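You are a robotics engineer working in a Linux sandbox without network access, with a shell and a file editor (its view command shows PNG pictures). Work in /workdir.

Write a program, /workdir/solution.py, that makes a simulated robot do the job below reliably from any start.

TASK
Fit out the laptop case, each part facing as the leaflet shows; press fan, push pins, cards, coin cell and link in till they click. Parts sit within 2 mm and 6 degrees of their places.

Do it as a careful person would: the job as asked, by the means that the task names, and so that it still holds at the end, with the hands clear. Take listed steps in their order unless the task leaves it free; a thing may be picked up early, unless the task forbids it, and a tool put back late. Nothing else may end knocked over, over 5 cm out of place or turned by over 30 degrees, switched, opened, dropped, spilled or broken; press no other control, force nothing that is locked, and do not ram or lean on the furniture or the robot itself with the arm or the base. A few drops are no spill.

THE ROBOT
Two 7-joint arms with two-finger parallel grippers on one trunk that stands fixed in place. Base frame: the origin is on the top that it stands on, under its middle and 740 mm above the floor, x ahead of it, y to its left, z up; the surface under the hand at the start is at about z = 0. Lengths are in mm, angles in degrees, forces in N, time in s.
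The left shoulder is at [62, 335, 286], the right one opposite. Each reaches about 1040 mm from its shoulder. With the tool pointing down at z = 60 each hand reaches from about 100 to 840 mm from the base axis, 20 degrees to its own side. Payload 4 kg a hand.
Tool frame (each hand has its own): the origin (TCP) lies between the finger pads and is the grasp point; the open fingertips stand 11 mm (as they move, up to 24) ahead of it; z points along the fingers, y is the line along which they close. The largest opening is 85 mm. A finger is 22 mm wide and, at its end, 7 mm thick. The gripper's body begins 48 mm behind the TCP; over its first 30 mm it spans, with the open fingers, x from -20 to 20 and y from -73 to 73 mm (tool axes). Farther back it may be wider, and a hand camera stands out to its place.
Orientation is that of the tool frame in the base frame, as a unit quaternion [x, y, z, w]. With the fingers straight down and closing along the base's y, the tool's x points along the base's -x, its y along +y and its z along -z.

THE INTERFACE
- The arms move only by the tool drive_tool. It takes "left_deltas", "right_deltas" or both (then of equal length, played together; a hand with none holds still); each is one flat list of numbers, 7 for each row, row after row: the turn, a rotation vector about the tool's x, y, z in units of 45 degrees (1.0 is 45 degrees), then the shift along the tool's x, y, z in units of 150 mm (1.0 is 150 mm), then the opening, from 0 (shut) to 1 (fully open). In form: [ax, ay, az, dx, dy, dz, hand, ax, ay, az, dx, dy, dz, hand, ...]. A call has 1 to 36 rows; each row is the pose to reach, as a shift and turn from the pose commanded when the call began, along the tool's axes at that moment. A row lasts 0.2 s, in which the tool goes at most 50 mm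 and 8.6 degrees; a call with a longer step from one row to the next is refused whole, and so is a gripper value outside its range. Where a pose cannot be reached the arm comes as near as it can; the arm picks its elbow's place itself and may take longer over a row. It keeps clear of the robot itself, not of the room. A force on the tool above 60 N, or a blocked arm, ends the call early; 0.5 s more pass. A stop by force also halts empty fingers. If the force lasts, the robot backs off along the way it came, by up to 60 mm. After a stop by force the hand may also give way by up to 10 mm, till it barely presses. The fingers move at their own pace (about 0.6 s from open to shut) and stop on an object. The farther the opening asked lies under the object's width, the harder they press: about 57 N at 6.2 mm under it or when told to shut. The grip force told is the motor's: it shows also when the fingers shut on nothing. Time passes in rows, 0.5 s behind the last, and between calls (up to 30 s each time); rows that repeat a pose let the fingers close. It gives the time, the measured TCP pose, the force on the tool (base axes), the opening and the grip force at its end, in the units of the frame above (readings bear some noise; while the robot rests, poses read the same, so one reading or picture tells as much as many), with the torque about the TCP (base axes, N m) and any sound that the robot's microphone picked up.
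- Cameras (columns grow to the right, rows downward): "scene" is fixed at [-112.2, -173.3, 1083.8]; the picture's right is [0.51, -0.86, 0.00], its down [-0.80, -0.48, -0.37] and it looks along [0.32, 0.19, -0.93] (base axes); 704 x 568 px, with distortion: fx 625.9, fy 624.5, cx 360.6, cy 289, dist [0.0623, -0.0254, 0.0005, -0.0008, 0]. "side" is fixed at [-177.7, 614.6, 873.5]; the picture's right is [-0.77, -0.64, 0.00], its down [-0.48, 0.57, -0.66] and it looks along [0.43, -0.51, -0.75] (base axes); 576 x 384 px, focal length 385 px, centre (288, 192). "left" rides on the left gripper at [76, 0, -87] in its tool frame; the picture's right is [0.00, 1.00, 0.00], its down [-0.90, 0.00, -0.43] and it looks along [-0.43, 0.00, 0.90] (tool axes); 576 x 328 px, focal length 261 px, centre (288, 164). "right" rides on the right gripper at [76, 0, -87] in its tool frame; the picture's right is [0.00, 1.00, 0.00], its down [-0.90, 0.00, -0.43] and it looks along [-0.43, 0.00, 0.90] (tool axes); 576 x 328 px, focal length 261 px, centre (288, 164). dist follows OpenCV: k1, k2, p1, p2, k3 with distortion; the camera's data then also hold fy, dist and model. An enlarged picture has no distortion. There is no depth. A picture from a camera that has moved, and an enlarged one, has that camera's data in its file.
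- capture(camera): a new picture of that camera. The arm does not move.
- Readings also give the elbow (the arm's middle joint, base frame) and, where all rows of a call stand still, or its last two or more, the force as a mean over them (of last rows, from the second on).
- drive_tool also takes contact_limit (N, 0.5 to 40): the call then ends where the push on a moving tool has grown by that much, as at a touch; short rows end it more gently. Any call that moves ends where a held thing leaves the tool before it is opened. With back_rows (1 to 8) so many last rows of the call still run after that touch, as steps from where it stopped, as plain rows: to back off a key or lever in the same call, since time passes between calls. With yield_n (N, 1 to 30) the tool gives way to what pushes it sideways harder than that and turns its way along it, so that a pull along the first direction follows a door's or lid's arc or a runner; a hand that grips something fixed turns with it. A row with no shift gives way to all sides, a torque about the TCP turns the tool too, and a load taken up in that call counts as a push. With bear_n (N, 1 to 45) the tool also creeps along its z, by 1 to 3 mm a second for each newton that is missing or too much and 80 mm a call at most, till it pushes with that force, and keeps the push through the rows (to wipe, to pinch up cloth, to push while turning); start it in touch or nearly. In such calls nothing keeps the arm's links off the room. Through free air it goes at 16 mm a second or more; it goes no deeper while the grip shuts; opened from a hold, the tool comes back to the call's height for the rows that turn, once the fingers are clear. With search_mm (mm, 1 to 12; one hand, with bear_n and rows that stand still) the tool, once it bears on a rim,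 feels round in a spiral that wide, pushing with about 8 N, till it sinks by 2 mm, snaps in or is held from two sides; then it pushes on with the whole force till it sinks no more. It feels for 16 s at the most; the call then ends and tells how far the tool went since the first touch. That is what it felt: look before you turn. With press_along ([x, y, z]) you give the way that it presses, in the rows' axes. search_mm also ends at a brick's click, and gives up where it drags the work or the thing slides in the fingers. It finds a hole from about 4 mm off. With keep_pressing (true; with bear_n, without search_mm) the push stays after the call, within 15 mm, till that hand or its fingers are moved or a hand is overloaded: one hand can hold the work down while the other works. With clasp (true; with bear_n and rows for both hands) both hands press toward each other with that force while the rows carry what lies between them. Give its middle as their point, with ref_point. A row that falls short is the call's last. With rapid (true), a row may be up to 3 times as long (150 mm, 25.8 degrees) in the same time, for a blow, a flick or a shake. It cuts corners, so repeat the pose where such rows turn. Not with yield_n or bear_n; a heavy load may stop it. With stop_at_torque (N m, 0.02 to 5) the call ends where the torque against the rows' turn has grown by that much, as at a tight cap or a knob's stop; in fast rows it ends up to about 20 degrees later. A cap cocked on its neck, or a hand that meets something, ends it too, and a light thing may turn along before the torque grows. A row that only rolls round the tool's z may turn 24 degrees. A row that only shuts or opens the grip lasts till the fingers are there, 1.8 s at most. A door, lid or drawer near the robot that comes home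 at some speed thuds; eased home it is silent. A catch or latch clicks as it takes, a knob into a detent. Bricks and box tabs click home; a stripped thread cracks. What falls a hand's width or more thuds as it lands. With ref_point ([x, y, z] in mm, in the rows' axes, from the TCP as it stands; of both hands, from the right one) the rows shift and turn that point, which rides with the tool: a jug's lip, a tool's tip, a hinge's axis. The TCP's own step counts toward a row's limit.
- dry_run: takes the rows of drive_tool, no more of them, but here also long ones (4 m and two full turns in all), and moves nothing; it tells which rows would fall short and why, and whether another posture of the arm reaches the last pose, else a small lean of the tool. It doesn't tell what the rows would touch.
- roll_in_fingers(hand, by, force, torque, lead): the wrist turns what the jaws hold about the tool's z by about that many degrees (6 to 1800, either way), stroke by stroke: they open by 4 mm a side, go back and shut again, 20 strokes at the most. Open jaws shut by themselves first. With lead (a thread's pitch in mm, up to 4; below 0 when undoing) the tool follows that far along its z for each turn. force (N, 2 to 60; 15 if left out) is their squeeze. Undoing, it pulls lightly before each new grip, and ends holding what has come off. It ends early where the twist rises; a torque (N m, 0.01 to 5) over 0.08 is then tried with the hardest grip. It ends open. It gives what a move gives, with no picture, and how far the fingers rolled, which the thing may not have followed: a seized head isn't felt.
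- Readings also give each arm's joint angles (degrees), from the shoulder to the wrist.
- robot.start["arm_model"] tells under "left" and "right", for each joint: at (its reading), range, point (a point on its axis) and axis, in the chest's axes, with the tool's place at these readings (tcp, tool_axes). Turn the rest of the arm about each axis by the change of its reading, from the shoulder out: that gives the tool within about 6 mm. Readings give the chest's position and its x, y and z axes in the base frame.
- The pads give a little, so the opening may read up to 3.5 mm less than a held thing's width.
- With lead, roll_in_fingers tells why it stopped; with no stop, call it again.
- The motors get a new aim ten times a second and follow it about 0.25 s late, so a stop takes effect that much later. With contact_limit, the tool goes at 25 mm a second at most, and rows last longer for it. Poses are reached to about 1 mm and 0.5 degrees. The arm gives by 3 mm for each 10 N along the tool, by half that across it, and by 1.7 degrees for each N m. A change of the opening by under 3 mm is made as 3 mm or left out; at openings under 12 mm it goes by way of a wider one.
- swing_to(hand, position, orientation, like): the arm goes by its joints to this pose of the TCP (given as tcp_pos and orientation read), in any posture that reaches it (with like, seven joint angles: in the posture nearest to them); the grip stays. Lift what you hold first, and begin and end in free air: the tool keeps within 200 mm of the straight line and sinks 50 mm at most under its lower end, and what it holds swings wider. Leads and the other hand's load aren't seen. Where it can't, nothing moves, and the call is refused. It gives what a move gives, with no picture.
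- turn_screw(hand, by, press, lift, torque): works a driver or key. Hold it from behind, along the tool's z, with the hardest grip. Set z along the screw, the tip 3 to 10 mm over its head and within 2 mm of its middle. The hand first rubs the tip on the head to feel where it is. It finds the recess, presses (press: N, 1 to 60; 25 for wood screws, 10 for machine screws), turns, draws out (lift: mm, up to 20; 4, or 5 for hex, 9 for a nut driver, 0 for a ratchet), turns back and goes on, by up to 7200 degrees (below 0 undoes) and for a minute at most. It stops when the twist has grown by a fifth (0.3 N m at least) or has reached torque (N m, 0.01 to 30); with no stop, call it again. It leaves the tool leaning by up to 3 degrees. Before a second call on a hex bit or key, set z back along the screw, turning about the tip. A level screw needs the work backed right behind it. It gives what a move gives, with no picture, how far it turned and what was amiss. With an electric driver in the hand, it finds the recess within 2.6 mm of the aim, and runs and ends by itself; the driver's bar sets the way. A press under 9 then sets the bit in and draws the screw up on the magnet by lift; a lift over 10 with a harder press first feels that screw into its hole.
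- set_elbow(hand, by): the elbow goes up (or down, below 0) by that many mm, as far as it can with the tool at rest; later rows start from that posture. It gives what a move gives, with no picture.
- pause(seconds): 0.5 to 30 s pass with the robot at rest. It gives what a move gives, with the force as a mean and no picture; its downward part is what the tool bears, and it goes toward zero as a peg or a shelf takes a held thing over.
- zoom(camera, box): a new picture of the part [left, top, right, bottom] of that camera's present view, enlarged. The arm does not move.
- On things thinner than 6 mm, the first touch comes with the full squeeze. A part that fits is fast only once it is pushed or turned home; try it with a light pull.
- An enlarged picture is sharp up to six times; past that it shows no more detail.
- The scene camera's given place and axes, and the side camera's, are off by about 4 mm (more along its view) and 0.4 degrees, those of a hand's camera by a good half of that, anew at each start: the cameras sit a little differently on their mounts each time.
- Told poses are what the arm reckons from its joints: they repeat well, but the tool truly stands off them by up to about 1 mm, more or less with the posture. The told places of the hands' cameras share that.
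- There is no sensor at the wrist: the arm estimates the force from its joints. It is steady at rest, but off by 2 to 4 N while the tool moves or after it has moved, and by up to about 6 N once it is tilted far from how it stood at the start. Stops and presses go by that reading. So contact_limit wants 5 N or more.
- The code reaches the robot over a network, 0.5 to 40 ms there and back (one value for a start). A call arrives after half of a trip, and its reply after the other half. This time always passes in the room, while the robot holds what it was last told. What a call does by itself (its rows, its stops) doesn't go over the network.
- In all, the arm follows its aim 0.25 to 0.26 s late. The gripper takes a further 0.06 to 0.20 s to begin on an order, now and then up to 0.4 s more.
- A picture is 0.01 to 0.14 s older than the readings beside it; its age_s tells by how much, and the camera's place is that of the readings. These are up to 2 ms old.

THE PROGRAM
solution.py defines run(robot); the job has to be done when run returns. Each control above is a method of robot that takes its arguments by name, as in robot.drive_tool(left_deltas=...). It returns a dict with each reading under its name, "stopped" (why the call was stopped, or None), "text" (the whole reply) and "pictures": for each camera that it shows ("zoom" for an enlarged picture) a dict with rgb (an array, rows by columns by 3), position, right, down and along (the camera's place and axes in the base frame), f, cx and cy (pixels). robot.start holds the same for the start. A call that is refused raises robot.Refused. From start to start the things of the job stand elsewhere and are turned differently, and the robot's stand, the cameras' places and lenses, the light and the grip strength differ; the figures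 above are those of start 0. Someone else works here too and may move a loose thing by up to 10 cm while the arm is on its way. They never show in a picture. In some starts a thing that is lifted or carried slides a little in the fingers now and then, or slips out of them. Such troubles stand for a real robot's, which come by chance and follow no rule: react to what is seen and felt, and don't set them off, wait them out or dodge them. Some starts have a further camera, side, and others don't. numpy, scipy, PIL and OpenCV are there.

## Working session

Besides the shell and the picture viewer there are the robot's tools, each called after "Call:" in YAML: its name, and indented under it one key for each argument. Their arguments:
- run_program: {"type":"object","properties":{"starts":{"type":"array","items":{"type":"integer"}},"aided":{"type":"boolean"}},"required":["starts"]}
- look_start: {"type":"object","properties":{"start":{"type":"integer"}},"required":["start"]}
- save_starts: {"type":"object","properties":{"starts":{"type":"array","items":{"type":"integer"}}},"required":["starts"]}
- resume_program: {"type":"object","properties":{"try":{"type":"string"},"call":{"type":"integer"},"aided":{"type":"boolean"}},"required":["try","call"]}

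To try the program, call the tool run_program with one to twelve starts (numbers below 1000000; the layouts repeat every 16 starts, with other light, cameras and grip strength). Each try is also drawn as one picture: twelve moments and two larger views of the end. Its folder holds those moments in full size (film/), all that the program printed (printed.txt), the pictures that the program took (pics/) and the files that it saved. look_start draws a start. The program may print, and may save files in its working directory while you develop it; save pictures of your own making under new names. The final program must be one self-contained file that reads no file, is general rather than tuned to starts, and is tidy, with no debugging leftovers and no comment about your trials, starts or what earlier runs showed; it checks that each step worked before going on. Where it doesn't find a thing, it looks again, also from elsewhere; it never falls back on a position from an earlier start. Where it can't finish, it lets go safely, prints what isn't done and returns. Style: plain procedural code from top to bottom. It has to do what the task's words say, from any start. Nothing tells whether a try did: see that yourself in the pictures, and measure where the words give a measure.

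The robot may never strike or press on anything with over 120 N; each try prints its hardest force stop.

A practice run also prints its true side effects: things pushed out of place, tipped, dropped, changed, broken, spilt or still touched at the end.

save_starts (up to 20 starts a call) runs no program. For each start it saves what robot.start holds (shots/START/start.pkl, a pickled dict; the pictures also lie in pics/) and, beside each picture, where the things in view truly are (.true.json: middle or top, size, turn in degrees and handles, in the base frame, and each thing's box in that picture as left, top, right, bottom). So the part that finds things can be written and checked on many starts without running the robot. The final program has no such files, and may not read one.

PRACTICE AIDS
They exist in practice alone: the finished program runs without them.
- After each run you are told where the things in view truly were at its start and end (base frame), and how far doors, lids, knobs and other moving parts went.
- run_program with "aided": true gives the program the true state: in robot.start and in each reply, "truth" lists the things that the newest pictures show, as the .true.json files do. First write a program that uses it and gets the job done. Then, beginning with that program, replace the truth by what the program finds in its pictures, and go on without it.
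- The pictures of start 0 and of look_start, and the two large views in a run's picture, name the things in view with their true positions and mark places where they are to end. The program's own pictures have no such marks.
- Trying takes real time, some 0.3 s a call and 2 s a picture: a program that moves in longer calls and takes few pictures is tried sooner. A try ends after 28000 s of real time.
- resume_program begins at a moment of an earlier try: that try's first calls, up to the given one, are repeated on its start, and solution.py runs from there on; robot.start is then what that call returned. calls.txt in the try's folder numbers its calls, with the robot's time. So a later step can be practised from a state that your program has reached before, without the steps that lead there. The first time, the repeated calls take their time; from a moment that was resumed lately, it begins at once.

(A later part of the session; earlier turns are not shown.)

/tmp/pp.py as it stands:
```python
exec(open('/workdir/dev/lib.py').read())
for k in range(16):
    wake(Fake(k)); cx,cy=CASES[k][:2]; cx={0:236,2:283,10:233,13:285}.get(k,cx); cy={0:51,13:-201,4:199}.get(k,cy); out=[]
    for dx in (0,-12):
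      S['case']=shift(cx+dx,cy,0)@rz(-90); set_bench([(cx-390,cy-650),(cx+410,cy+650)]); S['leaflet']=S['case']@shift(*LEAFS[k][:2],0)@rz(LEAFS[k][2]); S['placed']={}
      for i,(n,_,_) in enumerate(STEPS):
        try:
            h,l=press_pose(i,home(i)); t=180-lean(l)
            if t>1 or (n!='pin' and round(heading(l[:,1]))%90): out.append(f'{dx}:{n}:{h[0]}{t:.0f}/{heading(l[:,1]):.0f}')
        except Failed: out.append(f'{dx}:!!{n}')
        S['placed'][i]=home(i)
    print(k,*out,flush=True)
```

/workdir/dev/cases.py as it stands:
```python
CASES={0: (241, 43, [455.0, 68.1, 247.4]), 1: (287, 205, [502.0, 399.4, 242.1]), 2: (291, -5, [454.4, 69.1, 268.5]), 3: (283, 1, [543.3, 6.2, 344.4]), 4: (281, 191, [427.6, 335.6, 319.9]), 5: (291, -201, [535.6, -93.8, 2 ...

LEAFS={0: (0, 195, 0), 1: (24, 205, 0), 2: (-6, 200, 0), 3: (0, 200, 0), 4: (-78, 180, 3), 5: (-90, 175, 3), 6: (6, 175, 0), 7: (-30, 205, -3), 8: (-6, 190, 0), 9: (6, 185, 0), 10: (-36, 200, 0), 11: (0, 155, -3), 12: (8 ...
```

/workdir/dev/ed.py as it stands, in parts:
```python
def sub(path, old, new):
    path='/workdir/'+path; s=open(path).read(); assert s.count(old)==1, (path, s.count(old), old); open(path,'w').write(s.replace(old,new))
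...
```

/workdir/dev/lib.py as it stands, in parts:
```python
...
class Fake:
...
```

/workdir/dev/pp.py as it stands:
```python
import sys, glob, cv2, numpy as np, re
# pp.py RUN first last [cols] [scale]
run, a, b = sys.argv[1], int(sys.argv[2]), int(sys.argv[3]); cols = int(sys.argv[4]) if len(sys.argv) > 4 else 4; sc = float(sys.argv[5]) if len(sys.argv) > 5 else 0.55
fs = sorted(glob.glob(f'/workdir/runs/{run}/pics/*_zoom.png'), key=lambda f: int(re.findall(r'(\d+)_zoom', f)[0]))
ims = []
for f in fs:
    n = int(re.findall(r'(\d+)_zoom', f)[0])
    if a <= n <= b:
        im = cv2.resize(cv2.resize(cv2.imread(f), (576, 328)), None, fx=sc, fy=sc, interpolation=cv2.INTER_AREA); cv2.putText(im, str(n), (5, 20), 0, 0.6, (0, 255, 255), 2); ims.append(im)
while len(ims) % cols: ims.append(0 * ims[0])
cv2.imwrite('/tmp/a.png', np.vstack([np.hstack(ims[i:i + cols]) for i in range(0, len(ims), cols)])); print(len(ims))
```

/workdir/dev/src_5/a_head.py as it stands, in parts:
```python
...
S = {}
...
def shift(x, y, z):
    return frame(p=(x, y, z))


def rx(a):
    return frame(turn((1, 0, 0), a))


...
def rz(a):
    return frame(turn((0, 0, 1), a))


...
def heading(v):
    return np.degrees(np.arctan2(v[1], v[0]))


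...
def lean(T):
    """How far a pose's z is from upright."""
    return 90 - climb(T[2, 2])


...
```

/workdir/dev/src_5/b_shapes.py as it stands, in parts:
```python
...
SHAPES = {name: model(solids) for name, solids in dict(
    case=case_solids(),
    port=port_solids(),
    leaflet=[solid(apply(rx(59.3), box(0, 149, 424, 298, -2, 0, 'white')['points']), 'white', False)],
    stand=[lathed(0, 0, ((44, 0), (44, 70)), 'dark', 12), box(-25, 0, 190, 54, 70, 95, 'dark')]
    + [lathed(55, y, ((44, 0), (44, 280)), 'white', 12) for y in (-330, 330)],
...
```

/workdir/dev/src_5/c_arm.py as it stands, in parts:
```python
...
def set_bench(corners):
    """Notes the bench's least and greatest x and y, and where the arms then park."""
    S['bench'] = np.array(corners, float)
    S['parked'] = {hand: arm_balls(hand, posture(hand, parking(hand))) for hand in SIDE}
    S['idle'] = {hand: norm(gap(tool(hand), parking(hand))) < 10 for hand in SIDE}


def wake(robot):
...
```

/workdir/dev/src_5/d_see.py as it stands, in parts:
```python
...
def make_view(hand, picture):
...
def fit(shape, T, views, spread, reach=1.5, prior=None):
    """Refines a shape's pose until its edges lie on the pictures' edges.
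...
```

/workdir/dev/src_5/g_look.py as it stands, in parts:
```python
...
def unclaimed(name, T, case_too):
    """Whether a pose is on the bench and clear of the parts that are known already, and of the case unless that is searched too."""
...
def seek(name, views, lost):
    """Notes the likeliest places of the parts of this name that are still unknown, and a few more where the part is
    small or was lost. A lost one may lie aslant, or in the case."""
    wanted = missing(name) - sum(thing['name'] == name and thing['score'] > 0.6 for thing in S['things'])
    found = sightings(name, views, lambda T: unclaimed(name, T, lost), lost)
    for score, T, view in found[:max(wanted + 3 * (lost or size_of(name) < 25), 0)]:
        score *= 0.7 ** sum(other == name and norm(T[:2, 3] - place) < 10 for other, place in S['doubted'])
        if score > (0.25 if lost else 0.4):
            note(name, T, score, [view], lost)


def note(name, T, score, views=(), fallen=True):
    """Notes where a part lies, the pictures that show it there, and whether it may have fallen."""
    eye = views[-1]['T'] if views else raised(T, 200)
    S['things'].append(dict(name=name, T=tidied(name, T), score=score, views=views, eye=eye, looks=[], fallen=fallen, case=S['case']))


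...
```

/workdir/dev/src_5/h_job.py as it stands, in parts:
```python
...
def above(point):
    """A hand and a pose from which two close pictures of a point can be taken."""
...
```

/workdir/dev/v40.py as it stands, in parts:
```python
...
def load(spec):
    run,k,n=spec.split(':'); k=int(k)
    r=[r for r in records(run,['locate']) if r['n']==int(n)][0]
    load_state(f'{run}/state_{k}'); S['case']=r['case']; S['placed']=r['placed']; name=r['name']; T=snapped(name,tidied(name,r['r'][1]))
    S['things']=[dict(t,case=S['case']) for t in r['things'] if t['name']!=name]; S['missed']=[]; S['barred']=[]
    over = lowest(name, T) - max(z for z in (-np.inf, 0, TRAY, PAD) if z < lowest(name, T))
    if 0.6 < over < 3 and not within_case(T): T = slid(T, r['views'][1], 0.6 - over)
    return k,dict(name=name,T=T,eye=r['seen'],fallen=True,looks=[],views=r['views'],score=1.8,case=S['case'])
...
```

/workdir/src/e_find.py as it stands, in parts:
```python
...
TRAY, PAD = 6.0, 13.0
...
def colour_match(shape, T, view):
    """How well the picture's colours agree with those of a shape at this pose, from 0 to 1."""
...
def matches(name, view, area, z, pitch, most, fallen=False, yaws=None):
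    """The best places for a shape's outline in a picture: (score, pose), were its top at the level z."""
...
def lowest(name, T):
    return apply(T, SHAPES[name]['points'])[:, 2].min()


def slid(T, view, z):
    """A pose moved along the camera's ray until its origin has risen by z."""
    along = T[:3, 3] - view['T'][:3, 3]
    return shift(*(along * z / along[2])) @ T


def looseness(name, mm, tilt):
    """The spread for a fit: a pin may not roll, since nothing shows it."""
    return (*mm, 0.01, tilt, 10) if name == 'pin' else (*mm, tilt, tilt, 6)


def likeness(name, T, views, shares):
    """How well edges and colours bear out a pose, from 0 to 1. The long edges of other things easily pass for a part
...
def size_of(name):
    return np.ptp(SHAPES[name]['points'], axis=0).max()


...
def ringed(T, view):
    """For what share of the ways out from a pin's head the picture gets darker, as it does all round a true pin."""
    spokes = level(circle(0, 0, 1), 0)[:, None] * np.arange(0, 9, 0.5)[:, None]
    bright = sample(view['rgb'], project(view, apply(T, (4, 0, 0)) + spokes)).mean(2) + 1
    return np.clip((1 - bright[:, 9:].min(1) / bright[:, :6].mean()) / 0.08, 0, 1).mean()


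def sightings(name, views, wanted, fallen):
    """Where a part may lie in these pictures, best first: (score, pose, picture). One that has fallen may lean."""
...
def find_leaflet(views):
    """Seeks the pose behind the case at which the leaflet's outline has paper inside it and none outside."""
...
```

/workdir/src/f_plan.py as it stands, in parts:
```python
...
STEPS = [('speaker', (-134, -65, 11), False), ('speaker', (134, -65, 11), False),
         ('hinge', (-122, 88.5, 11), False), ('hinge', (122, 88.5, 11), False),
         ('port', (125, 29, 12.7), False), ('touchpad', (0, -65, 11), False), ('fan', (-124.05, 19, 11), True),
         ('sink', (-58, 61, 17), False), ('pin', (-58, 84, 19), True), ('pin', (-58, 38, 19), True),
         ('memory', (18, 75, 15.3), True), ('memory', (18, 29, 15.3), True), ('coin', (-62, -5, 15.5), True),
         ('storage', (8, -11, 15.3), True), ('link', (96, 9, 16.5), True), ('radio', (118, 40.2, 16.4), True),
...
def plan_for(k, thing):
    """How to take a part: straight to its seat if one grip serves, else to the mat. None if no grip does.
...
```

View /tmp/a.png

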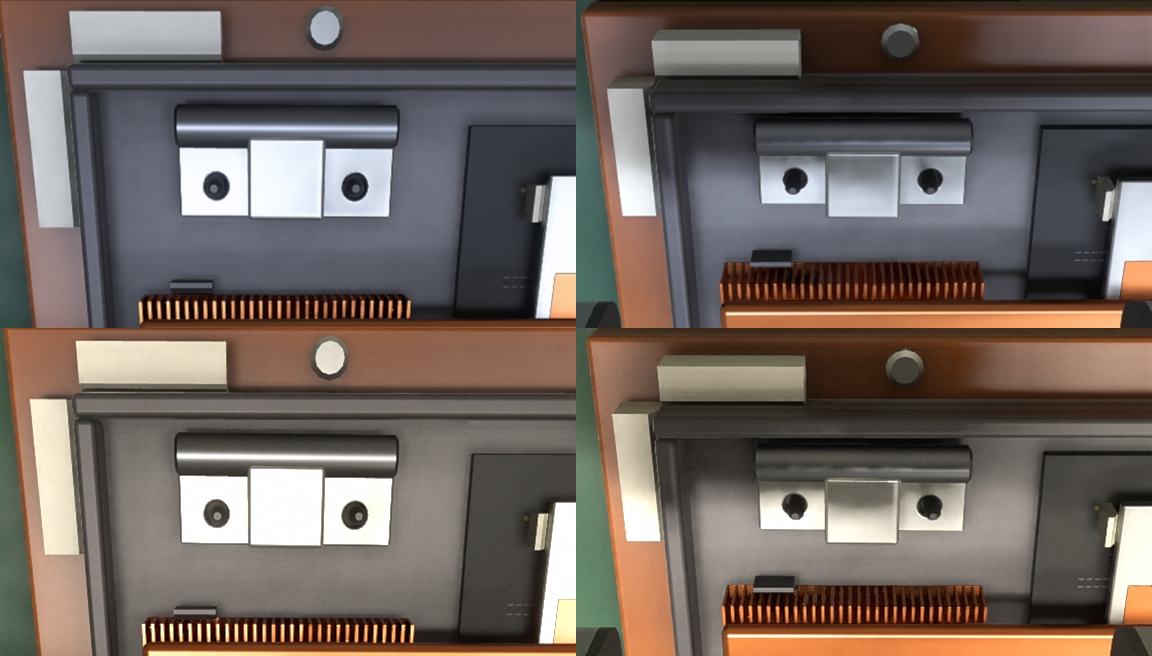

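```bash
cd /workdir && python3 - <<'EOF'
import cv2,numpy as np
g=lambda r,n: cv2.imread(f'/workdir/runs/047_start{r}/pics/{n:03d}_zoom.png')
cv2.imwrite('/tmp/b.png', np.vstack([np.hstack([g(306,804),g(306,806)]),np.hstack([g(307,819),g(307,821)])]))
EOF
python3 dev/pp.py 047_start304 385 600 4 0.5
```

```text
32
```

View /tmp/b.png

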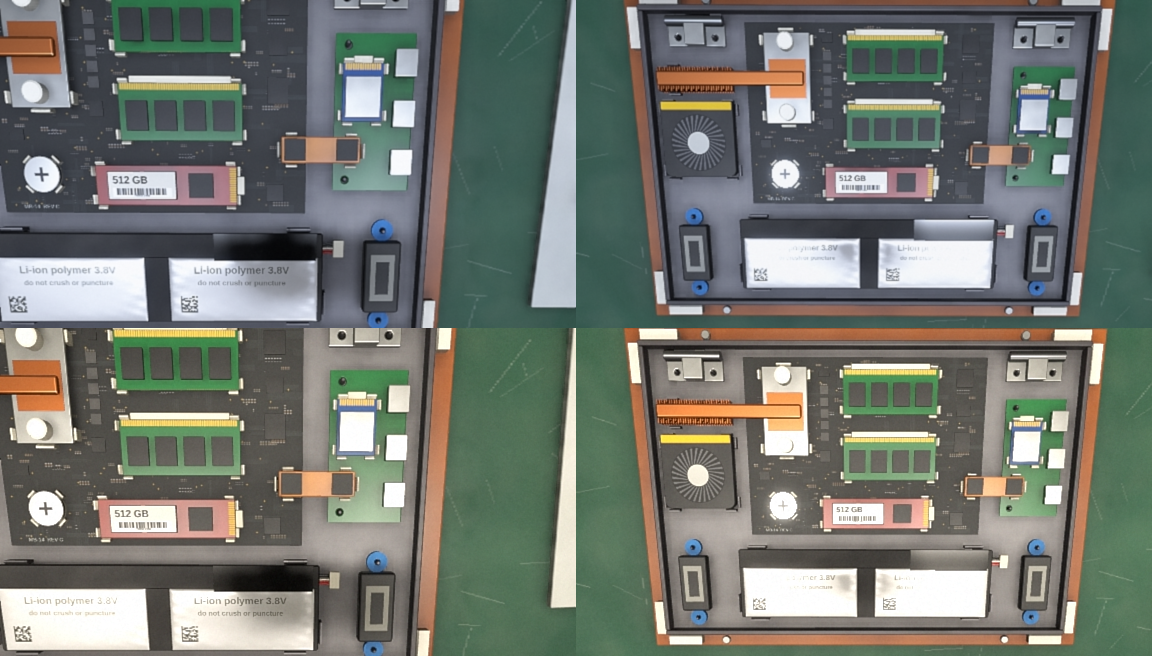

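View /tmp/a.png

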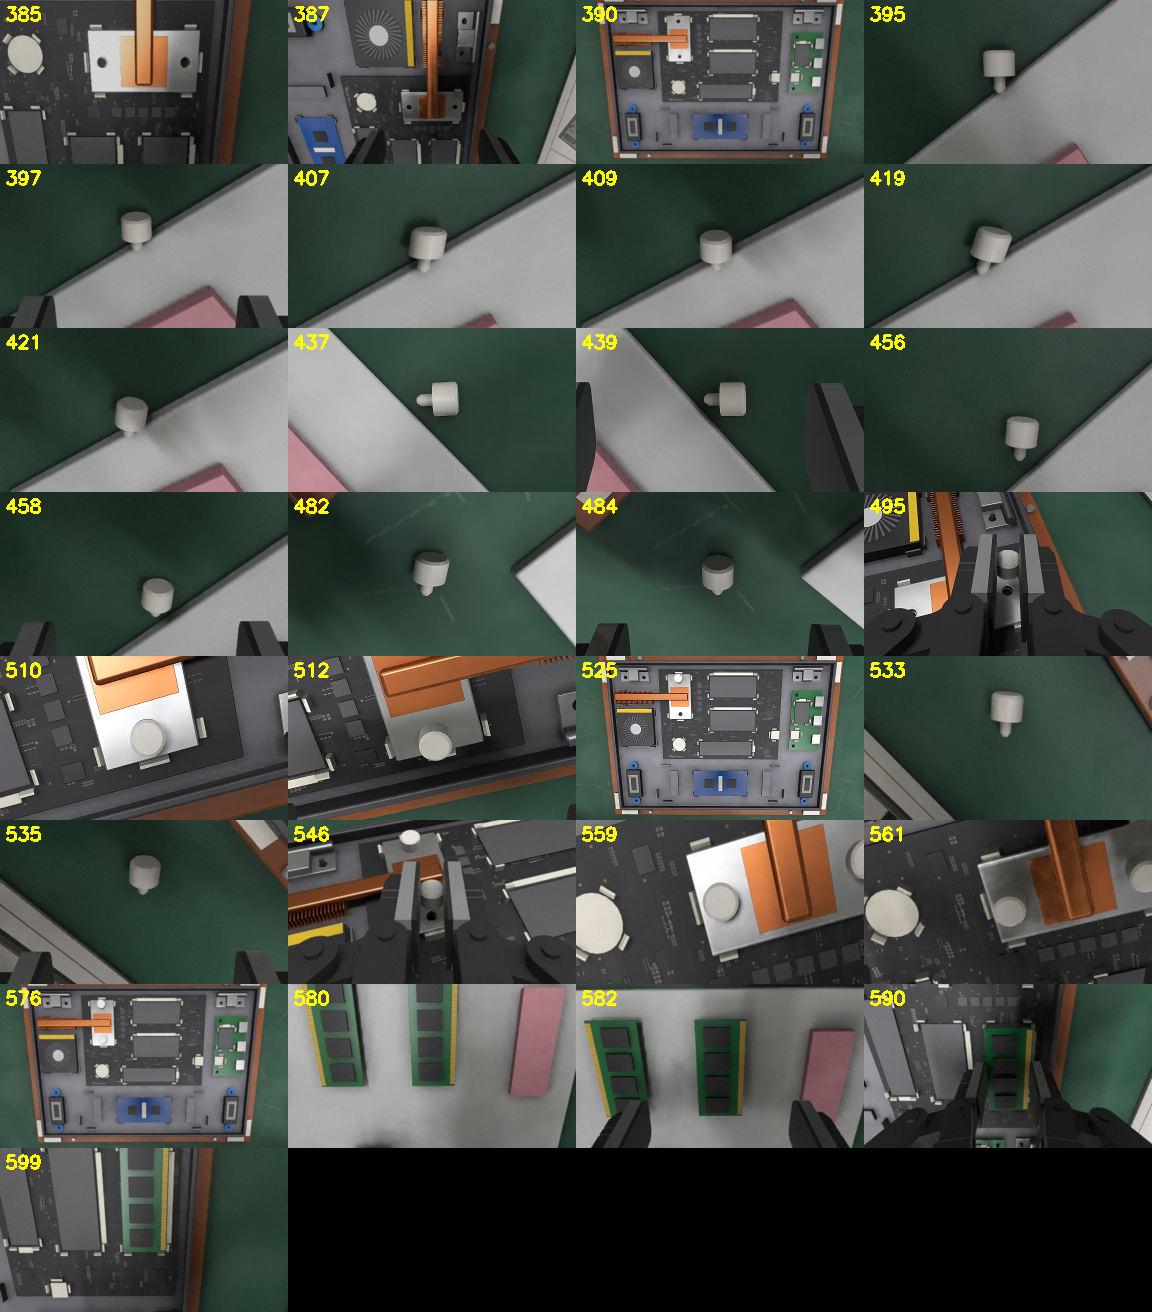

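```bash
cd /workdir && python3 dev/pp.py 047_start308 394 662 5 0.44
```

```text
55
```

View /tmp/a.png

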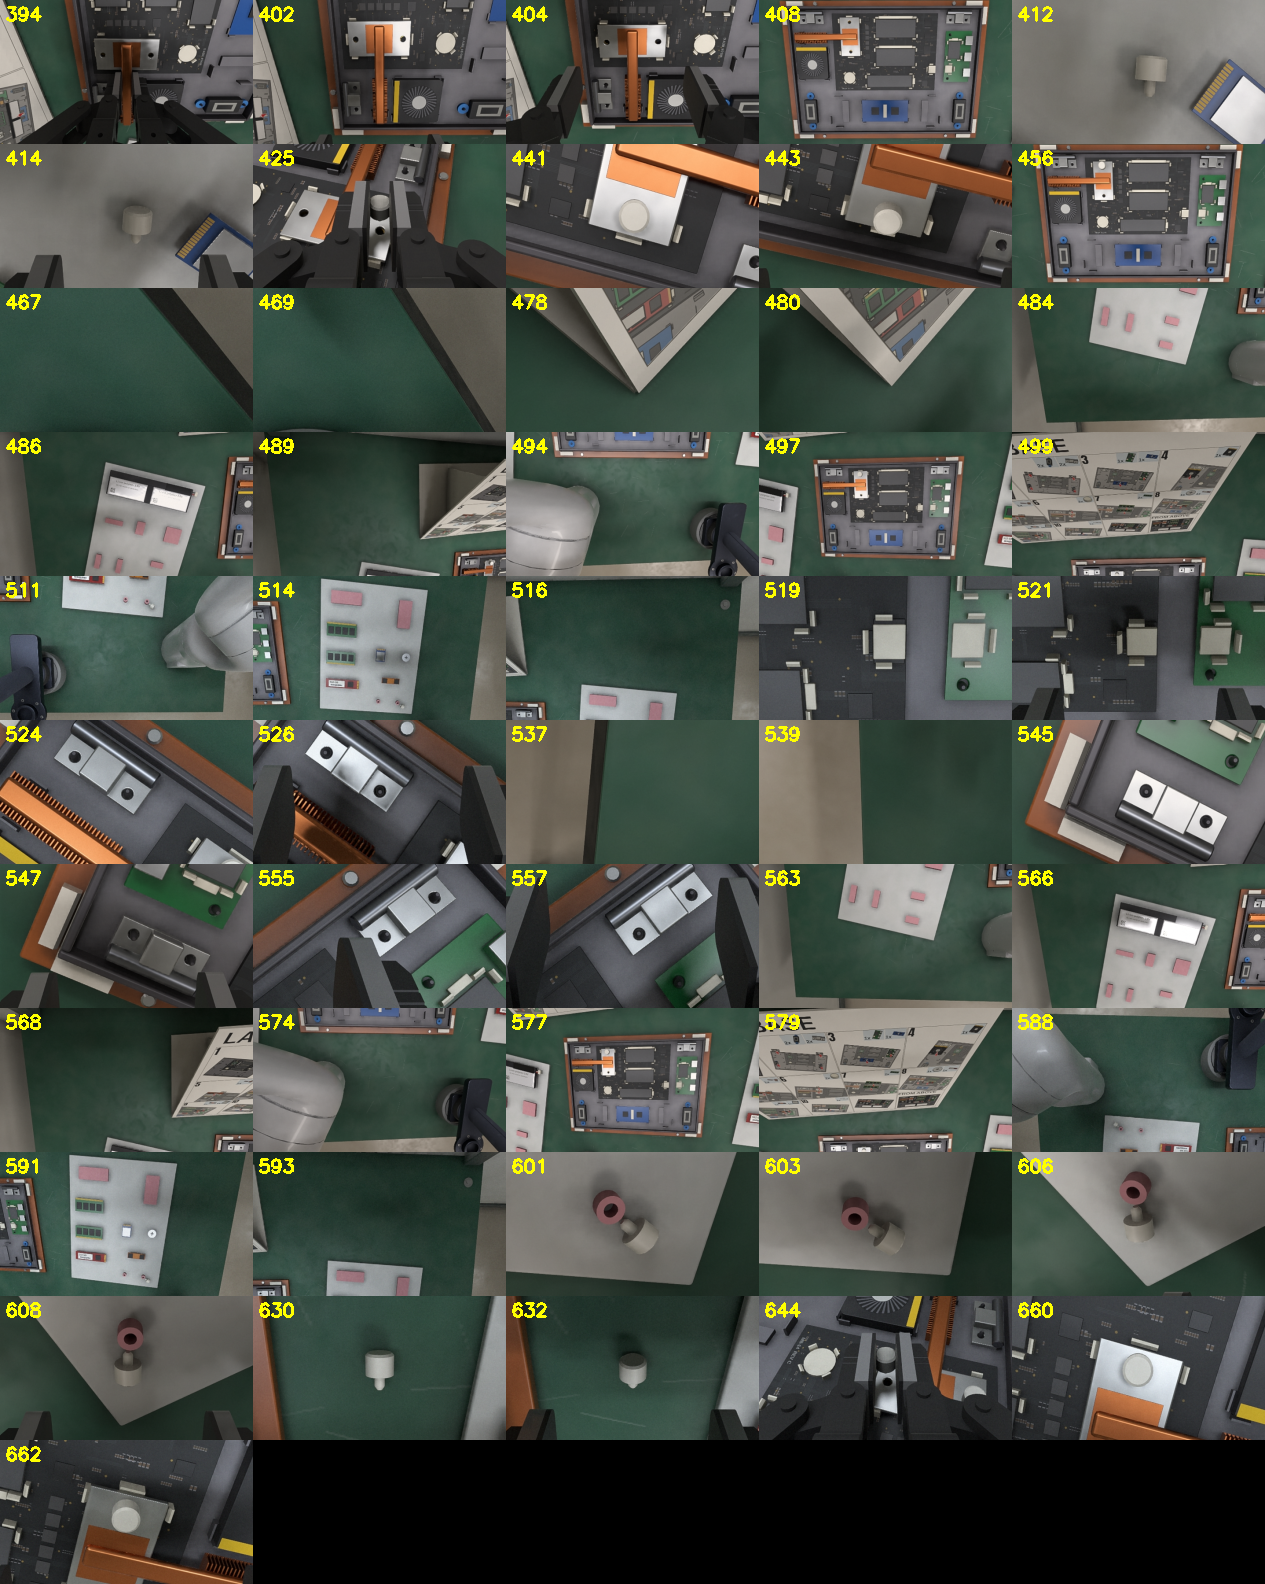

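```bash
cd /workdir && cat dev/lib.py; cat runs/047_start308/pics/514_zoom.json; python3 - <<'EOF'
import cv2,numpy as np
g=lambda n: cv2.imread(f'/workdir/runs/047_start308/pics/{n:03d}_zoom.png')
cv2.imwrite('/tmp/a.png', np.vstack([np.hstack([g(61),g(65),g(67)]),np.hstack([g(511),g(514),g(588)]),np.hstack([g(591),g(71),g(81)])]))
EOF
```

```text
import glob, json, pickle, time, sys
sys.path.insert(0,'/workdir/dev')
exec(''.join(open(f).read() for f in sorted(glob.glob('/workdir/src/*.py'))))
from util import show, sheet
np.set_printoptions(precision=2,suppress=True,linewidth=170)
class Fake:
    class Refused(Exception): pass
    def __init__(s,k): s.start=pickle.load(open(f'/workdir/shots/{k}/start.pkl','rb')) if isinstance(k,int) else k
def truth(k):
    out={}
    for f in glob.glob(f'/workdir/shots/{k}/pics/*.true.json'):
        for t in json.load(open(f))['things']: out[(t['name'],tuple(t['centre']))]=t
    return list(out.values())
def draw(view,items,scale=1,gain=1.0):
    im=cv2.resize(np.clip(view['rgb']*gain,0,255).astype(np.uint8),None,fx=scale,fy=scale,interpolation=cv2.INTER_CUBIC)
    for shape,T in items:
        p,a=seen_points(shape,T,view,2500)
        if len(p)==0: continue
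        P=apply(T,p); n,off,w=find_edges(view,P,a@T[:3,:3].T,1.5)
        for (u,v),f,ww in zip((project(view,P)+.5)*scale-.5,off,w):
            im[int(round(v)),int(round(u))]=(0,255,0) if abs(f)<1 and ww>.25 else (255,0,255)
    return im
exec(open('/workdir/dev/cases.py').read())
def fake_act(name,**a):
    now=dict(S['now'],stopped=None,text='')
    def put(h,T,q):
        now[h+'_tcp_pos']=T[:3,3].tolist(); now[h+'_orientation']=Rotation.from_matrix(T[:3,:3]).as_quat().tolist(); now[h+'_joint angles']=list(q)
    if name=='swing_to':
        put(a['hand'],frame(Rotation.from_quat(a['orientation']).as_matrix(),a['position']),a['like']); now['clock']+=1
    if name=='drive_tool':
        h='left' if 'left_deltas' in a else 'right'; r=np.array(a[h+'_deltas'][-7:]); T=tool(h)@nudge(np.r_[r[3:6]*150,r[:3]*45]); q=posture(h,T)
        put(h,T,joints(h) if q is None else q); now[h+'_opening']=r[6]*85
    if name=='zoom': now['pictures']={'zoom':dict(rgb=np.zeros((328,576,3)),right=[1,0,0],down=[0,1,0],along=[0,0,1],position=[0,0,0],f=1,cx=0,cy=0)}
    S['now']=now; return now
def logged(run):
    log,start=pickle.load(open(f'/workdir/runs/{run}/log.pkl','rb')); wake(Fake(start)); return log
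def view_of(l):
    S['now']=l['now']; return make_view(l['hand'],l['pic'])
NAMES={'blue touchpad board':'touchpad','long battery pack':'battery','laptop speaker':'speaker','lid hinge':'hinge','copper heat sink':'sink','green port board':'port','cooling fan':'fan','push pin':'pin','green memory module':'memory','red storage card':'storage','coin cell':'coin','radio card':'radio','orange link connector':'link'}
def true_pose(t):
    n=NAMES[t['name']]; P=SHAPES[n]['points']; mid=(P.min(0)+P.max(0))/2
    R=rz(t['yaw'])
    if n=='pin': R=R@ry(t['tilt']-90)
    T=shift(*t['centre'])@R@shift(*-mid)
    if n not in('pin','sink'): T[2,3]=13
    return n,T
def layout(k):
    out=[]
    for kk in range(k%16,48,16):
        for t in (truth(kk) if os.path.isdir(f'/workdir/shots/{kk}') else []):
            if t['name'] not in NAMES: continue
            n,T=true_pose(t)
            if not any(m==n and norm(T[:2,3]-U[:2,3])<5 for m,U in out): out.append((n,T))
    return out
import os
def records(run,tag=None):
    out=[]
    for r in pickle.load(open(f'/workdir/runs/{run}/log.pkl','rb')):
        if tag and r['tag'] not in tag: continue
        for v in r['views']:
            v['rgb']=np.float32(v['rgb'] if v['rgb'].ndim==3 else cv2.imdecode(v['rgb'],1)); v.setdefault('changed',np.ones(v['rgb'].shape[:2],np.float32))
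            v['blockers']=[(SHAPES[n] if n!='fingers' else model(finger_solids(v.get('width',v['opening']))),T) for n,T in v['blockers']]
        out.append(r)
    return out
def unpack(x):
    if isinstance(x, str) and x.startswith('@'): return SHAPES[x[1:]]
    if isinstance(x, dict): return {k: (np.float32(v) if k == 'rgb' else unpack(v)) for k, v in x.items()}
    if isinstance(x, (list, tuple)): return type(x)(unpack(v) for v in x)
    return x
def load_state(p):
    S.clear(); S.update(unpack(pickle.load(open(f'/workdir/runs/{p}.pkl','rb'))[1])); S['robot']=Fake(0)
{"position": [312.4, -172.7, 500.1], "right": [-0.0024, -0.9984, 0.0565], "down": [-0.9657, 0.017, 0.2591], "along": [-0.2596, -0.0539, -0.9642], "f": 456.1, "cx": 288.0, "cy": 275.7, "age_s": 0.038}
```

View /tmp/a.png

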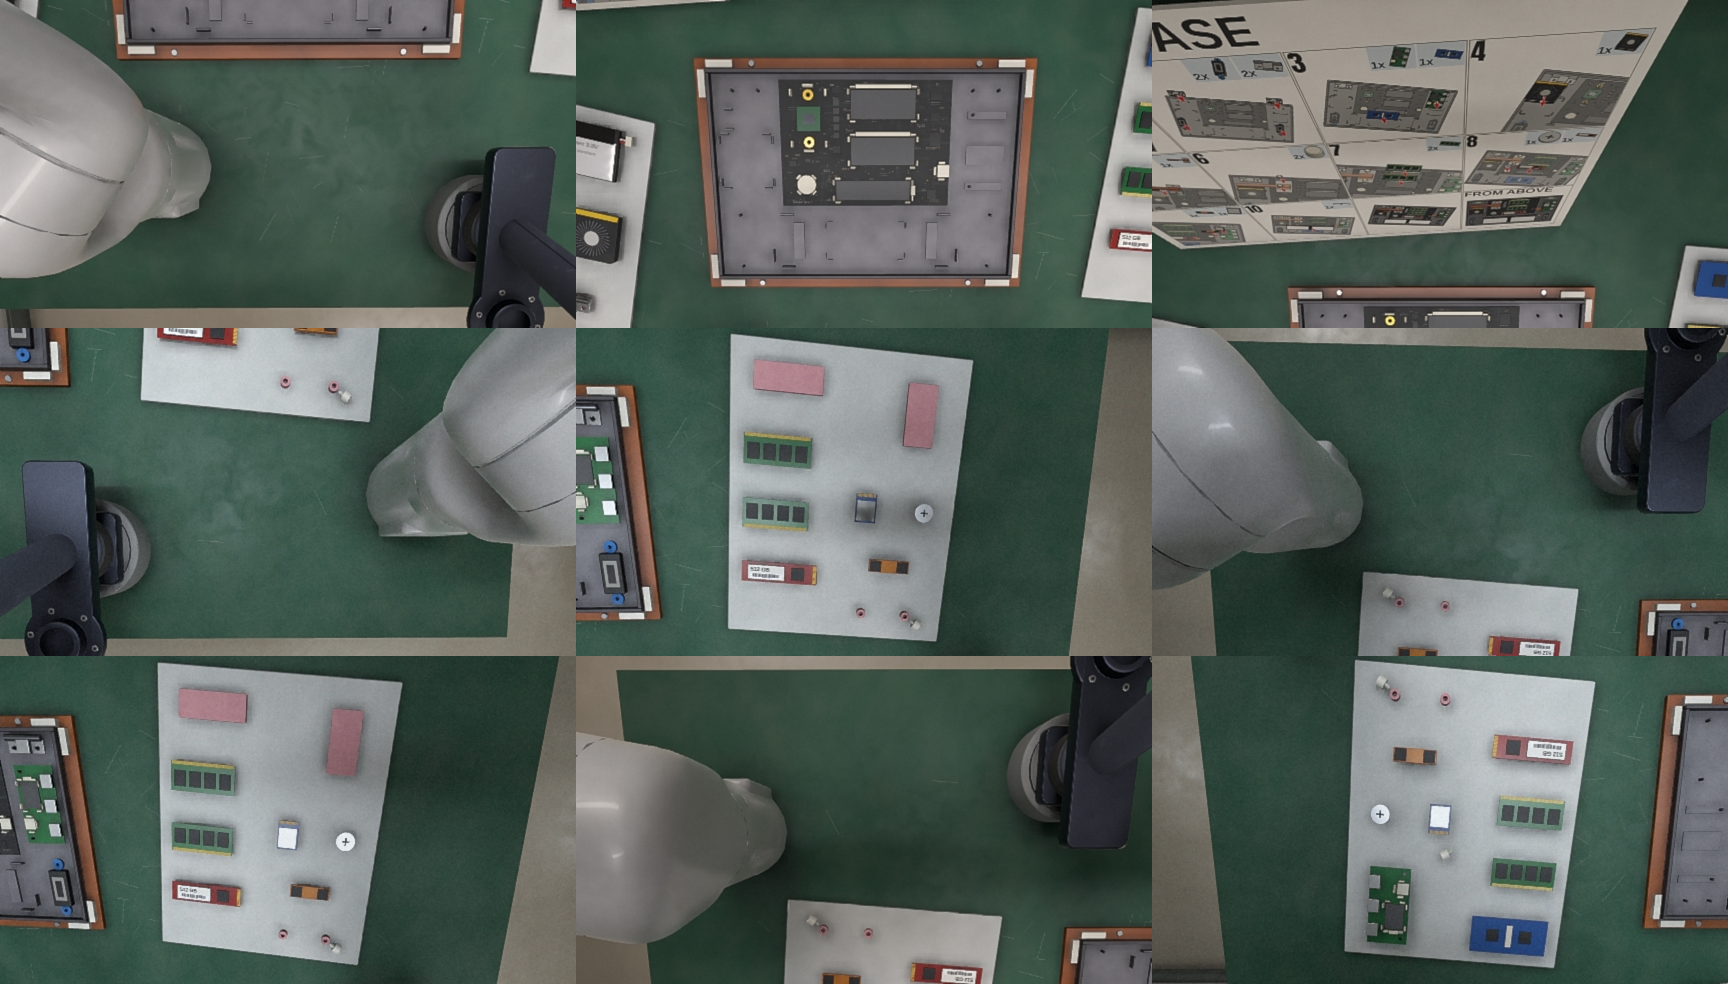

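```bash
cd /workdir && cat > dev/clean.py <<'EOF'
exec(open('/workdir/dev/lib.py').read())
def pic_view(run, n, hand):
    j = json.load(open(f'/workdir/runs/{run}/pics/{n:03d}_zoom.json')); j['rgb'] = cv2.imread(f'/workdir/runs/{run}/pics/{n:03d}_zoom.png')[..., ::-1]
    S['now'] = dict(S['now'], **{hand + '_opening': 85}); v = make_view(hand, j); return v
def begin(run, k, case, whites):
    wake(Fake(k)); S['case'] = case; set_bench(S['case'][:2, 3] + np.array([(-390, -650), (410, 650)]))
    for hand, n in whites.items():
        px = pic_view(run, n, hand)['rgb'][:200].reshape(-1, 3)
        S['white'][hand] = np.median(px[px.min(1) > np.percentile(px.min(1), 88)], axis=0)
EOF
cat > dev/v50.py <<'EOF'
exec(open('/workdir/dev/clean.py').read())
run='047_start308'
begin(run, 4, shift(284.5,200,0)@rz(-90), dict(left=24,right=41))
print(S['white'])
sets=[[(n,'left') for n in (48,51,53,61,65,67)]+[(n,'right') for n in (71,81,85)], [(n,'left') for n in (484,486,489,494,497,499)]+[(n,'right') for n in (511,514,516)],
 [(n,'left') for n in (563,566,568,574,577,579)]+[(n,'right') for n in (588,591,593)]]
S['views']=[pic_view(run,*a) for a in sets[0]]; S['leaflet']=find_leaflet(S['views'])[1]
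for name in sorted({step[0] for step in STEPS}, key=lambda name: -size_of(name)):
    if name!='pin': seek(name, S['views'], False)
for s in sets:
    V=[pic_view(run,*a) for a in s]
    f=sightings('pin',V,lambda T: unclaimed('pin',T,False),False)
    print([(round(sc,2),T[:3,3].round().tolist()) for sc,T,v in f[:8]])
    for v in V[6:]:
        pitch = max(min(size_of('pin') / 32, 3), 0.9 * v['T'][2, 3] / v['f'], 0.6)
        m=matches('pin',v,S['bench'],14,pitch,90)
        near=[(i,round(sc,2),T[:3,3].round().tolist(), round(colour_match(SHAPES['pin'],T,v),2)) for i,(sc,T) in enumerate(m) if norm(T[:2,3]-(156,-256))<12]
        print('   ',near)
        for i,*_ in near[:2]:
            T=m[i][1]; fits=[fit(SHAPES['pin'], slid(T, v, z - lowest('pin', T)), [v], looseness('pin',(4,4,4),1.5), 2) for z in (0,PAD)]
            for T,sh in fits: print('       ',T[:3,3],sh,round(likeness('pin',T,[v],sh),2),round(ringed(T,v),2))
EOF
python3 dev/v50.py
```

```text
{'left': array([167.4 , 160.64, 151.52], dtype=float32), 'right': array([141.69, 146.56, 148.14], dtype=float32)}
[(np.float32(0.85), [157.0, -255.0, 5.0]), (np.float32(0.55), [325.0, -194.0, 8.0]), (np.float32(0.55), [-31.0, 38.0, 19.0]), (np.float32(0.52), [442.0, -76.0, 5.0]), (np.float32(0.47), [465.0, 413.0, 18.0]), (np.float32(0.46), [-6.0, 42.0, 5.0]), (np.float32(0.45), [10.0, 325.0, 8.0]), (np.float32(0.42), [481.0, 73.0, 6.0])]
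    [(2, np.float64(0.55), [154.0, -258.0, 14.0], np.float64(1.0)), (23, np.float64(0.38), [156.0, -254.0, 14.0], np.float64(1.0)), (95, np.float64(0.31), [161.0, -246.0, 14.0], np.float64(0.26)), (97, np.float64(0.31), [161.0, -248.0, 14.0], np.float64(0.73))]
        [ 157.13 -257.75    8.4 ] [0.57] 0.57 1.0
        [ 155.14 -256.89   21.25] [0.52] 0.52 1.0
        [ 156.86 -255.1     5.19] [0.85] 0.85 1.0
        [ 154.4  -253.75   18.31] [0.81] 0.81 1.0
    [(86, np.float64(0.37), [154.0, -257.0, 14.0], np.float64(1.0)), (92, np.float64(0.36), [157.0, -252.0, 14.0], np.float64(1.0)), (174, np.float64(0.2), [160.0, -249.0, 14.0], np.float64(0.87))]
        [ 153.01 -257.93    7.85] [0.56] 0.56 1.0
        [ 156.19 -256.05   20.93] [0.44] 0.44 1.0
        [ 155.18 -252.24    5.21] [0.67] 0.67 1.0
        [ 159.07 -250.55   18.01] [0.65] 0.65 1.0
    []
[(np.float32(0.76), [154.0, -255.0, 18.0]), (np.float32(0.65), [482.0, 74.0, 6.0]), (np.float32(0.53), [43.0, -16.0, 8.0]), (np.float32(0.49), [2.0, 313.0, 21.0]), (np.float32(0.47), [-93.0, 76.0, 7.0]), (np.float32(0.47), [-35.0, 32.0, 6.0]), (np.float32(0.46), [451.0, 477.0, 18.0]), (np.float32(0.43), [338.0, 659.0, 5.0])]
    [(7, np.float64(0.45), [154.0, -259.0, 14.0], np.float64(1.0)), (13, np.float64(0.41), [152.0, -261.0, 14.0], np.float64(1.0)), (23, np.float64(0.38), [156.0, -256.0, 14.0], np.float64(1.0)), (42, np.float64(0.36), [160.0, -248.0, 14.0], np.float64(0.3))]
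        [ 154.   -261.26    7.59] [0.8] 0.8 0.95
        [ 151.61 -260.08   20.96] [0.75] 0.75 1.0
        [ 154.77 -260.67    5.43] [0.49] 0.49 0.05
        [ 150.81 -258.87   18.18] [0.67] 0.67 0.05
    [(70, np.float64(0.39), [154.0, -259.0, 14.0], np.float64(1.0)), (127, np.float64(0.33), [152.0, -262.0, 14.0], np.float64(1.0)), (132, np.float64(0.33), [159.0, -254.0, 14.0], np.float64(0.97)), (177, np.float64(0.21), [162.0, -256.0, 14.0], np.float64(0.96))]
        [ 152.14 -257.98    7.45] [0.75] 0.75 0.87
        [ 158.59 -255.51   20.01] [0.51] 0.51 0.6
        [ 148.28 -261.47    5.35] [0.6] 0.6 1.0
        [ 154.78 -260.76   18.  ] [0.6] 0.6 1.0
    []
[(np.float32(0.81), [156.0, -253.0, 18.0]), (np.float32(0.53), [374.0, 651.0, 6.0]), (np.float32(0.5), [3.0, -315.0, 21.0]), (np.float32(0.5), [452.0, 475.0, 18.0]), (np.float32(0.43), [363.0, 653.0, 5.0]), (np.float32(0.43), [386.0, 647.0, 6.0]), (np.float32(0.42), [477.0, 171.0, 18.0]), (np.float32(0.42), [180.0, 377.0, 18.0])]
    [(4, np.float64(0.51), [154.0, -256.0, 14.0], np.float64(1.0)), (20, np.float64(0.4), [156.0, -253.0, 14.0], np.float64(1.0))]
        [ 153.53 -256.89    7.89] [0.47] 0.47 1.0
        [ 151.64 -255.74   20.81] [0.37] 0.37 1.0
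        [ 157.01 -253.39    5.42] [0.8] 0.8 1.0
        [ 155.55 -252.6    18.25] [0.81] 0.81 1.0
    [(15, np.float64(0.46), [154.0, -258.0, 14.0], np.float64(1.0))]
        [ 152.35 -260.06    7.45] [0.68] 0.68 0.75
        [ 157.32 -256.66   20.34] [0.65] 0.65 0.98
    []
```

```bash
cd /workdir && cat > dev/v51.py <<'EOF'
exec(open('/workdir/dev/clean.py').read())
run='047_start308'
begin(run, 4, shift(284.5,200,0)@rz(-90), dict(left=24,right=41))
sets=[[(n,'left') for n in (48,51,53,61,65,67,71)]+[(n,'right') for n in (81,85,89)]]
S['views']=[pic_view(run,*a) for a in sets[0]]; S['leaflet']=find_leaflet(S['views'])[1]
for p in [(157,-255,5),(154,-255,18),(156,-253,18),(154,-261,8),(156,-256,12)]:
    a=above(np.array(p,float)); print(p, a and (a[0], lean(a[1]@rx(180)).round(), heading(a[1][:,0]).round()))
for n in (48,51,53,61,65,67,71,81,85,89,96,98,601,603,606,608):
    j=json.load(open(f'/workdir/runs/{run}/pics/{n:03d}_zoom.json')); print(n,j['position'],j['along'])
for y in range(-420,-100,20):
    print(y,''.join('.' if above(np.array([x,y,11.])) else '#' for x in range(-60,260,10)))
EOF
python3 dev/v51.py
```

```text
(157, -255, 5) ('left', np.float64(8.0), np.float64(0.0))
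(154, -255, 18) ('left', np.float64(15.0), np.float64(0.0))
(156, -253, 18) ('left', np.float64(8.0), np.float64(0.0))
(154, -261, 8) ('left', np.float64(15.0), np.float64(0.0))
(156, -256, 12) ('left', np.float64(15.0), np.float64(0.0))
48 [53.9, 605.3, 499.4] [-0.2273, -0.0002, -0.9738]
51 [295.1, 605.6, 499.8] [-0.2269, -0.0003, -0.9739]
53 [535.4, 605.1, 499.7] [-0.2271, -0.0008, -0.9738]
61 [54.5, 201.7, 500.1] [-0.2248, 0.0039, -0.9744]
65 [295.1, 202.9, 500.0] [-0.2291, 0.0009, -0.9734]
67 [535.2, 202.9, 499.4] [-0.2307, 0.0011, -0.9731]
71 [55.1, -200.9, 499.9] [0.2233, -0.0001, -0.9748]
81 [295.6, -200.7, 500.3] [0.2211, 0.0019, -0.9753]
85 [533.7, -200.6, 500.3] [-0.2259, 0.0021, -0.9742]
89 [285.5, 201.6, 370.2] [0.2276, 0.0031, -0.9737]
96 [230.9, 662.0, 167.5] [-0.7172, 0.1737, -0.6748]
98 [248.3, 601.7, 137.6] [-0.7198, 0.1739, -0.6721]
601 [217.7, -201.8, 182.3] [-0.5531, 0.001, -0.8331]
603 [248.8, -256.1, 151.9] [-0.5538, 0.0012, -0.8326]
606 [255.4, -212.9, 168.4] [-0.3207, -0.4449, -0.8363]
608 [211.1, -180.9, 153.8] [-0.3201, -0.4456, -0.836]
-420 ..###################...........
-400 ......############..............
-380 .....##############.............
-360 ...################.............
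-340 ...################.............
-320 ....###############.............
-300 .....##############.............
-280 ........########................
-260 ................................
-240 ................................
-220 ................................
-200 ................................
-180 ................................
-160 ................................
-140 ................................
-120 ................................
```

```bash
cd /workdir && sed -n 1,45p runs/047_start308/calls.txt | tr '\n' ';'; cat > dev/v52.py <<'EOF'
exec(open('/workdir/dev/clean.py').read())
run='047_start308'
begin(run, 4, shift(284.5,200,0)@rz(-90), dict(left=24,right=41))
sets=[[(n,'left') for n in (48,51,53,61,65,67,71)]+[(n,'right') for n in (81,85)]]
S['views']=[pic_view(run,*a) for a in sets[0]]; S['leaflet']=find_leaflet(S['views'])[1]
for name in sorted({step[0] for step in STEPS}, key=lambda name: -size_of(name)):
    seek(name, S['views'], False)
for t in S['things']: print(t['name'], round(float(t['score']),2), t['T'][:3,3])
for t in S['things']:
    if t['name']=='pin' and t['T'][0,3]<170 and t['T'][1,3]<-240:
        t0=time.time(); p=plan_for(8,t); print(p and (p['hand'],p['cost'],'seat' in p), time.time()-t0)
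EOF
python3 dev/v52.py
```

```text
1 1.8 s drive_tool;2 3.3 s drive_tool;3 6.8 s swing_to;4 10.3 s swing_to;5 14.4 s swing_to;6 18.5 s swing_to;7 22.8 s swing_to;8 24.6 s drive_tool;9 24.6 s zoom;10 28.1 s drive_tool;11 28.1 s zoom;12 29.7 s drive_tool;13 29.7 s zoom;14 31.3 s drive_tool;15 31.3 s zoom;16 32.9 s drive_tool;17 32.9 s zoom;18 35.1 s drive_tool;19 35.1 s zoom;20 39.5 s swing_to;21 43.8 s swing_to;22 45.5 s drive_tool;23 45.6 s zoom;24 49.1 s drive_tool;25 49.1 s zoom;26 50.6 s drive_tool;27 50.7 s zoom;28 52.2 s drive_tool;29 52.3 s zoom;30 53.8 s drive_tool;31 53.9 s zoom;32 55.6 s drive_tool;33 55.6 s zoom;34 61.2 s swing_to;35 63.9 s swing_to;36 66.5 s swing_to;37 69.2 s swing_to;38 69.2 s zoom;39 72.2 s swing_to;40 72.3 s zoom;41 74.9 s swing_to;42 74.9 s zoom;43 77.8 s swing_to;44 80.7 s swing_to;45 82.6 s swing_to;battery 0.92 [329.43 553.76   5.56]
sink 0.76 [260.55 602.68  15.07]
port 0.85 [ 377.75 -255.37   10.01]
touchpad 0.97 [ 411.17 -126.22   11.65]
storage 0.86 [ 217.28 -104.04    2.9 ]
speaker 0.98 [145.37 627.75   1.17]
speaker 0.96 [158.03 682.86   1.56]
memory 0.94 [ 281.02 -105.78   14.09]
memory 0.68 [ 340.46 -110.6    12.14]
fan 0.93 [223.9  492.69   1.46]
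link 0.72 [ 222.69 -224.55    0.01]
hinge 0.94 [ 93.58 543.49  11.61]
hinge 0.85 [147.91 529.43  -0.1 ]
radio 0.79 [ 286.92 -199.61   13.02]
coin 0.91 [ 281.35 -260.66   10.66]
coin 0.63 [ 633.46 -407.1    14.33]
coin 0.62 [ 158.03 -253.65   -0.33]
coin 0.44 [236.48 600.68   0.39]
pin 0.64 [457.17 484.83  18.33]
pin 0.55 [ 325.24 -194.2     7.95]
pin 0.55 [-31.06  37.95  18.84]
pin 0.52 [441.7  -75.51   5.43]
pin 0.5 [462.06 408.9    5.16]
```

```bash
cd /workdir && python3 - <<'EOF'
exec(open('/workdir/dev/ed.py').read())
sub('src/g_look.py', '''    small or was lost. A lost one may lie aslant, or in the case."""''', '''    small or was lost. A lost one may lie aslant, or in the case. Spare places do not keep other parts from being found there."""''')
sub('src/g_look.py', '''    for score, T, view in found[:max(wanted + 3 * (lost or size_of(name) < 25), 0)]:
''', '''    for n, (score, T, view) in enumerate(found[:max(wanted + 3 * (lost or size_of(name) < 25), 0)]):
''')
sub('src/g_look.py', '''            note(name, T, score, [view], lost)
''', '''            note(name, T, score if lost or n < wanted else min(float(score), 0.6), [view], lost)
''')
EOF
python3 dev/v52.py | tail -12; python3 dev/pp.py 047_start306 150 345 5 0.44
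```

```text
hinge 0.85 [147.91 529.43  -0.1 ]
radio 0.79 [ 286.92 -199.61   13.02]
coin 0.91 [ 281.35 -260.66   10.66]
coin 0.6 [ 633.46 -407.1    14.33]
coin 0.6 [ 158.03 -253.65   -0.33]
coin 0.44 [236.48 600.68   0.39]
pin 0.85 [ 156.86 -255.1     5.19]
pin 0.64 [457.17 484.83  18.33]
pin 0.55 [ 325.24 -194.2     7.95]
pin 0.55 [-31.06  37.95  18.84]
pin 0.52 [441.7  -75.51   5.43]
None 0.36096906661987305
35
```

View /tmp/a.png

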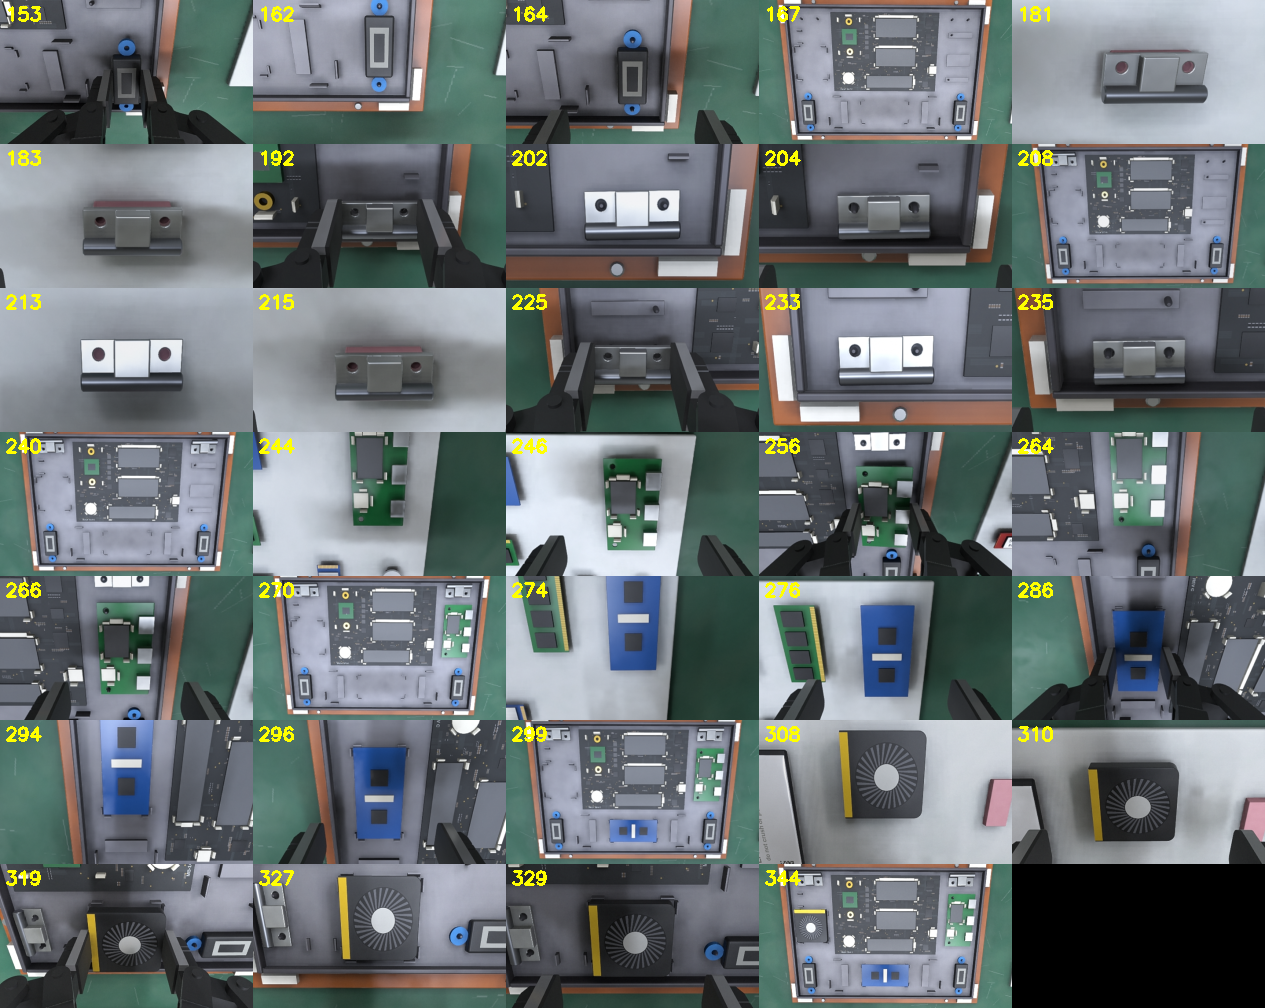

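```bash
cd /workdir && python3 dev/pp.py 047_start306 520 735 5 0.44
```

```text
35
```

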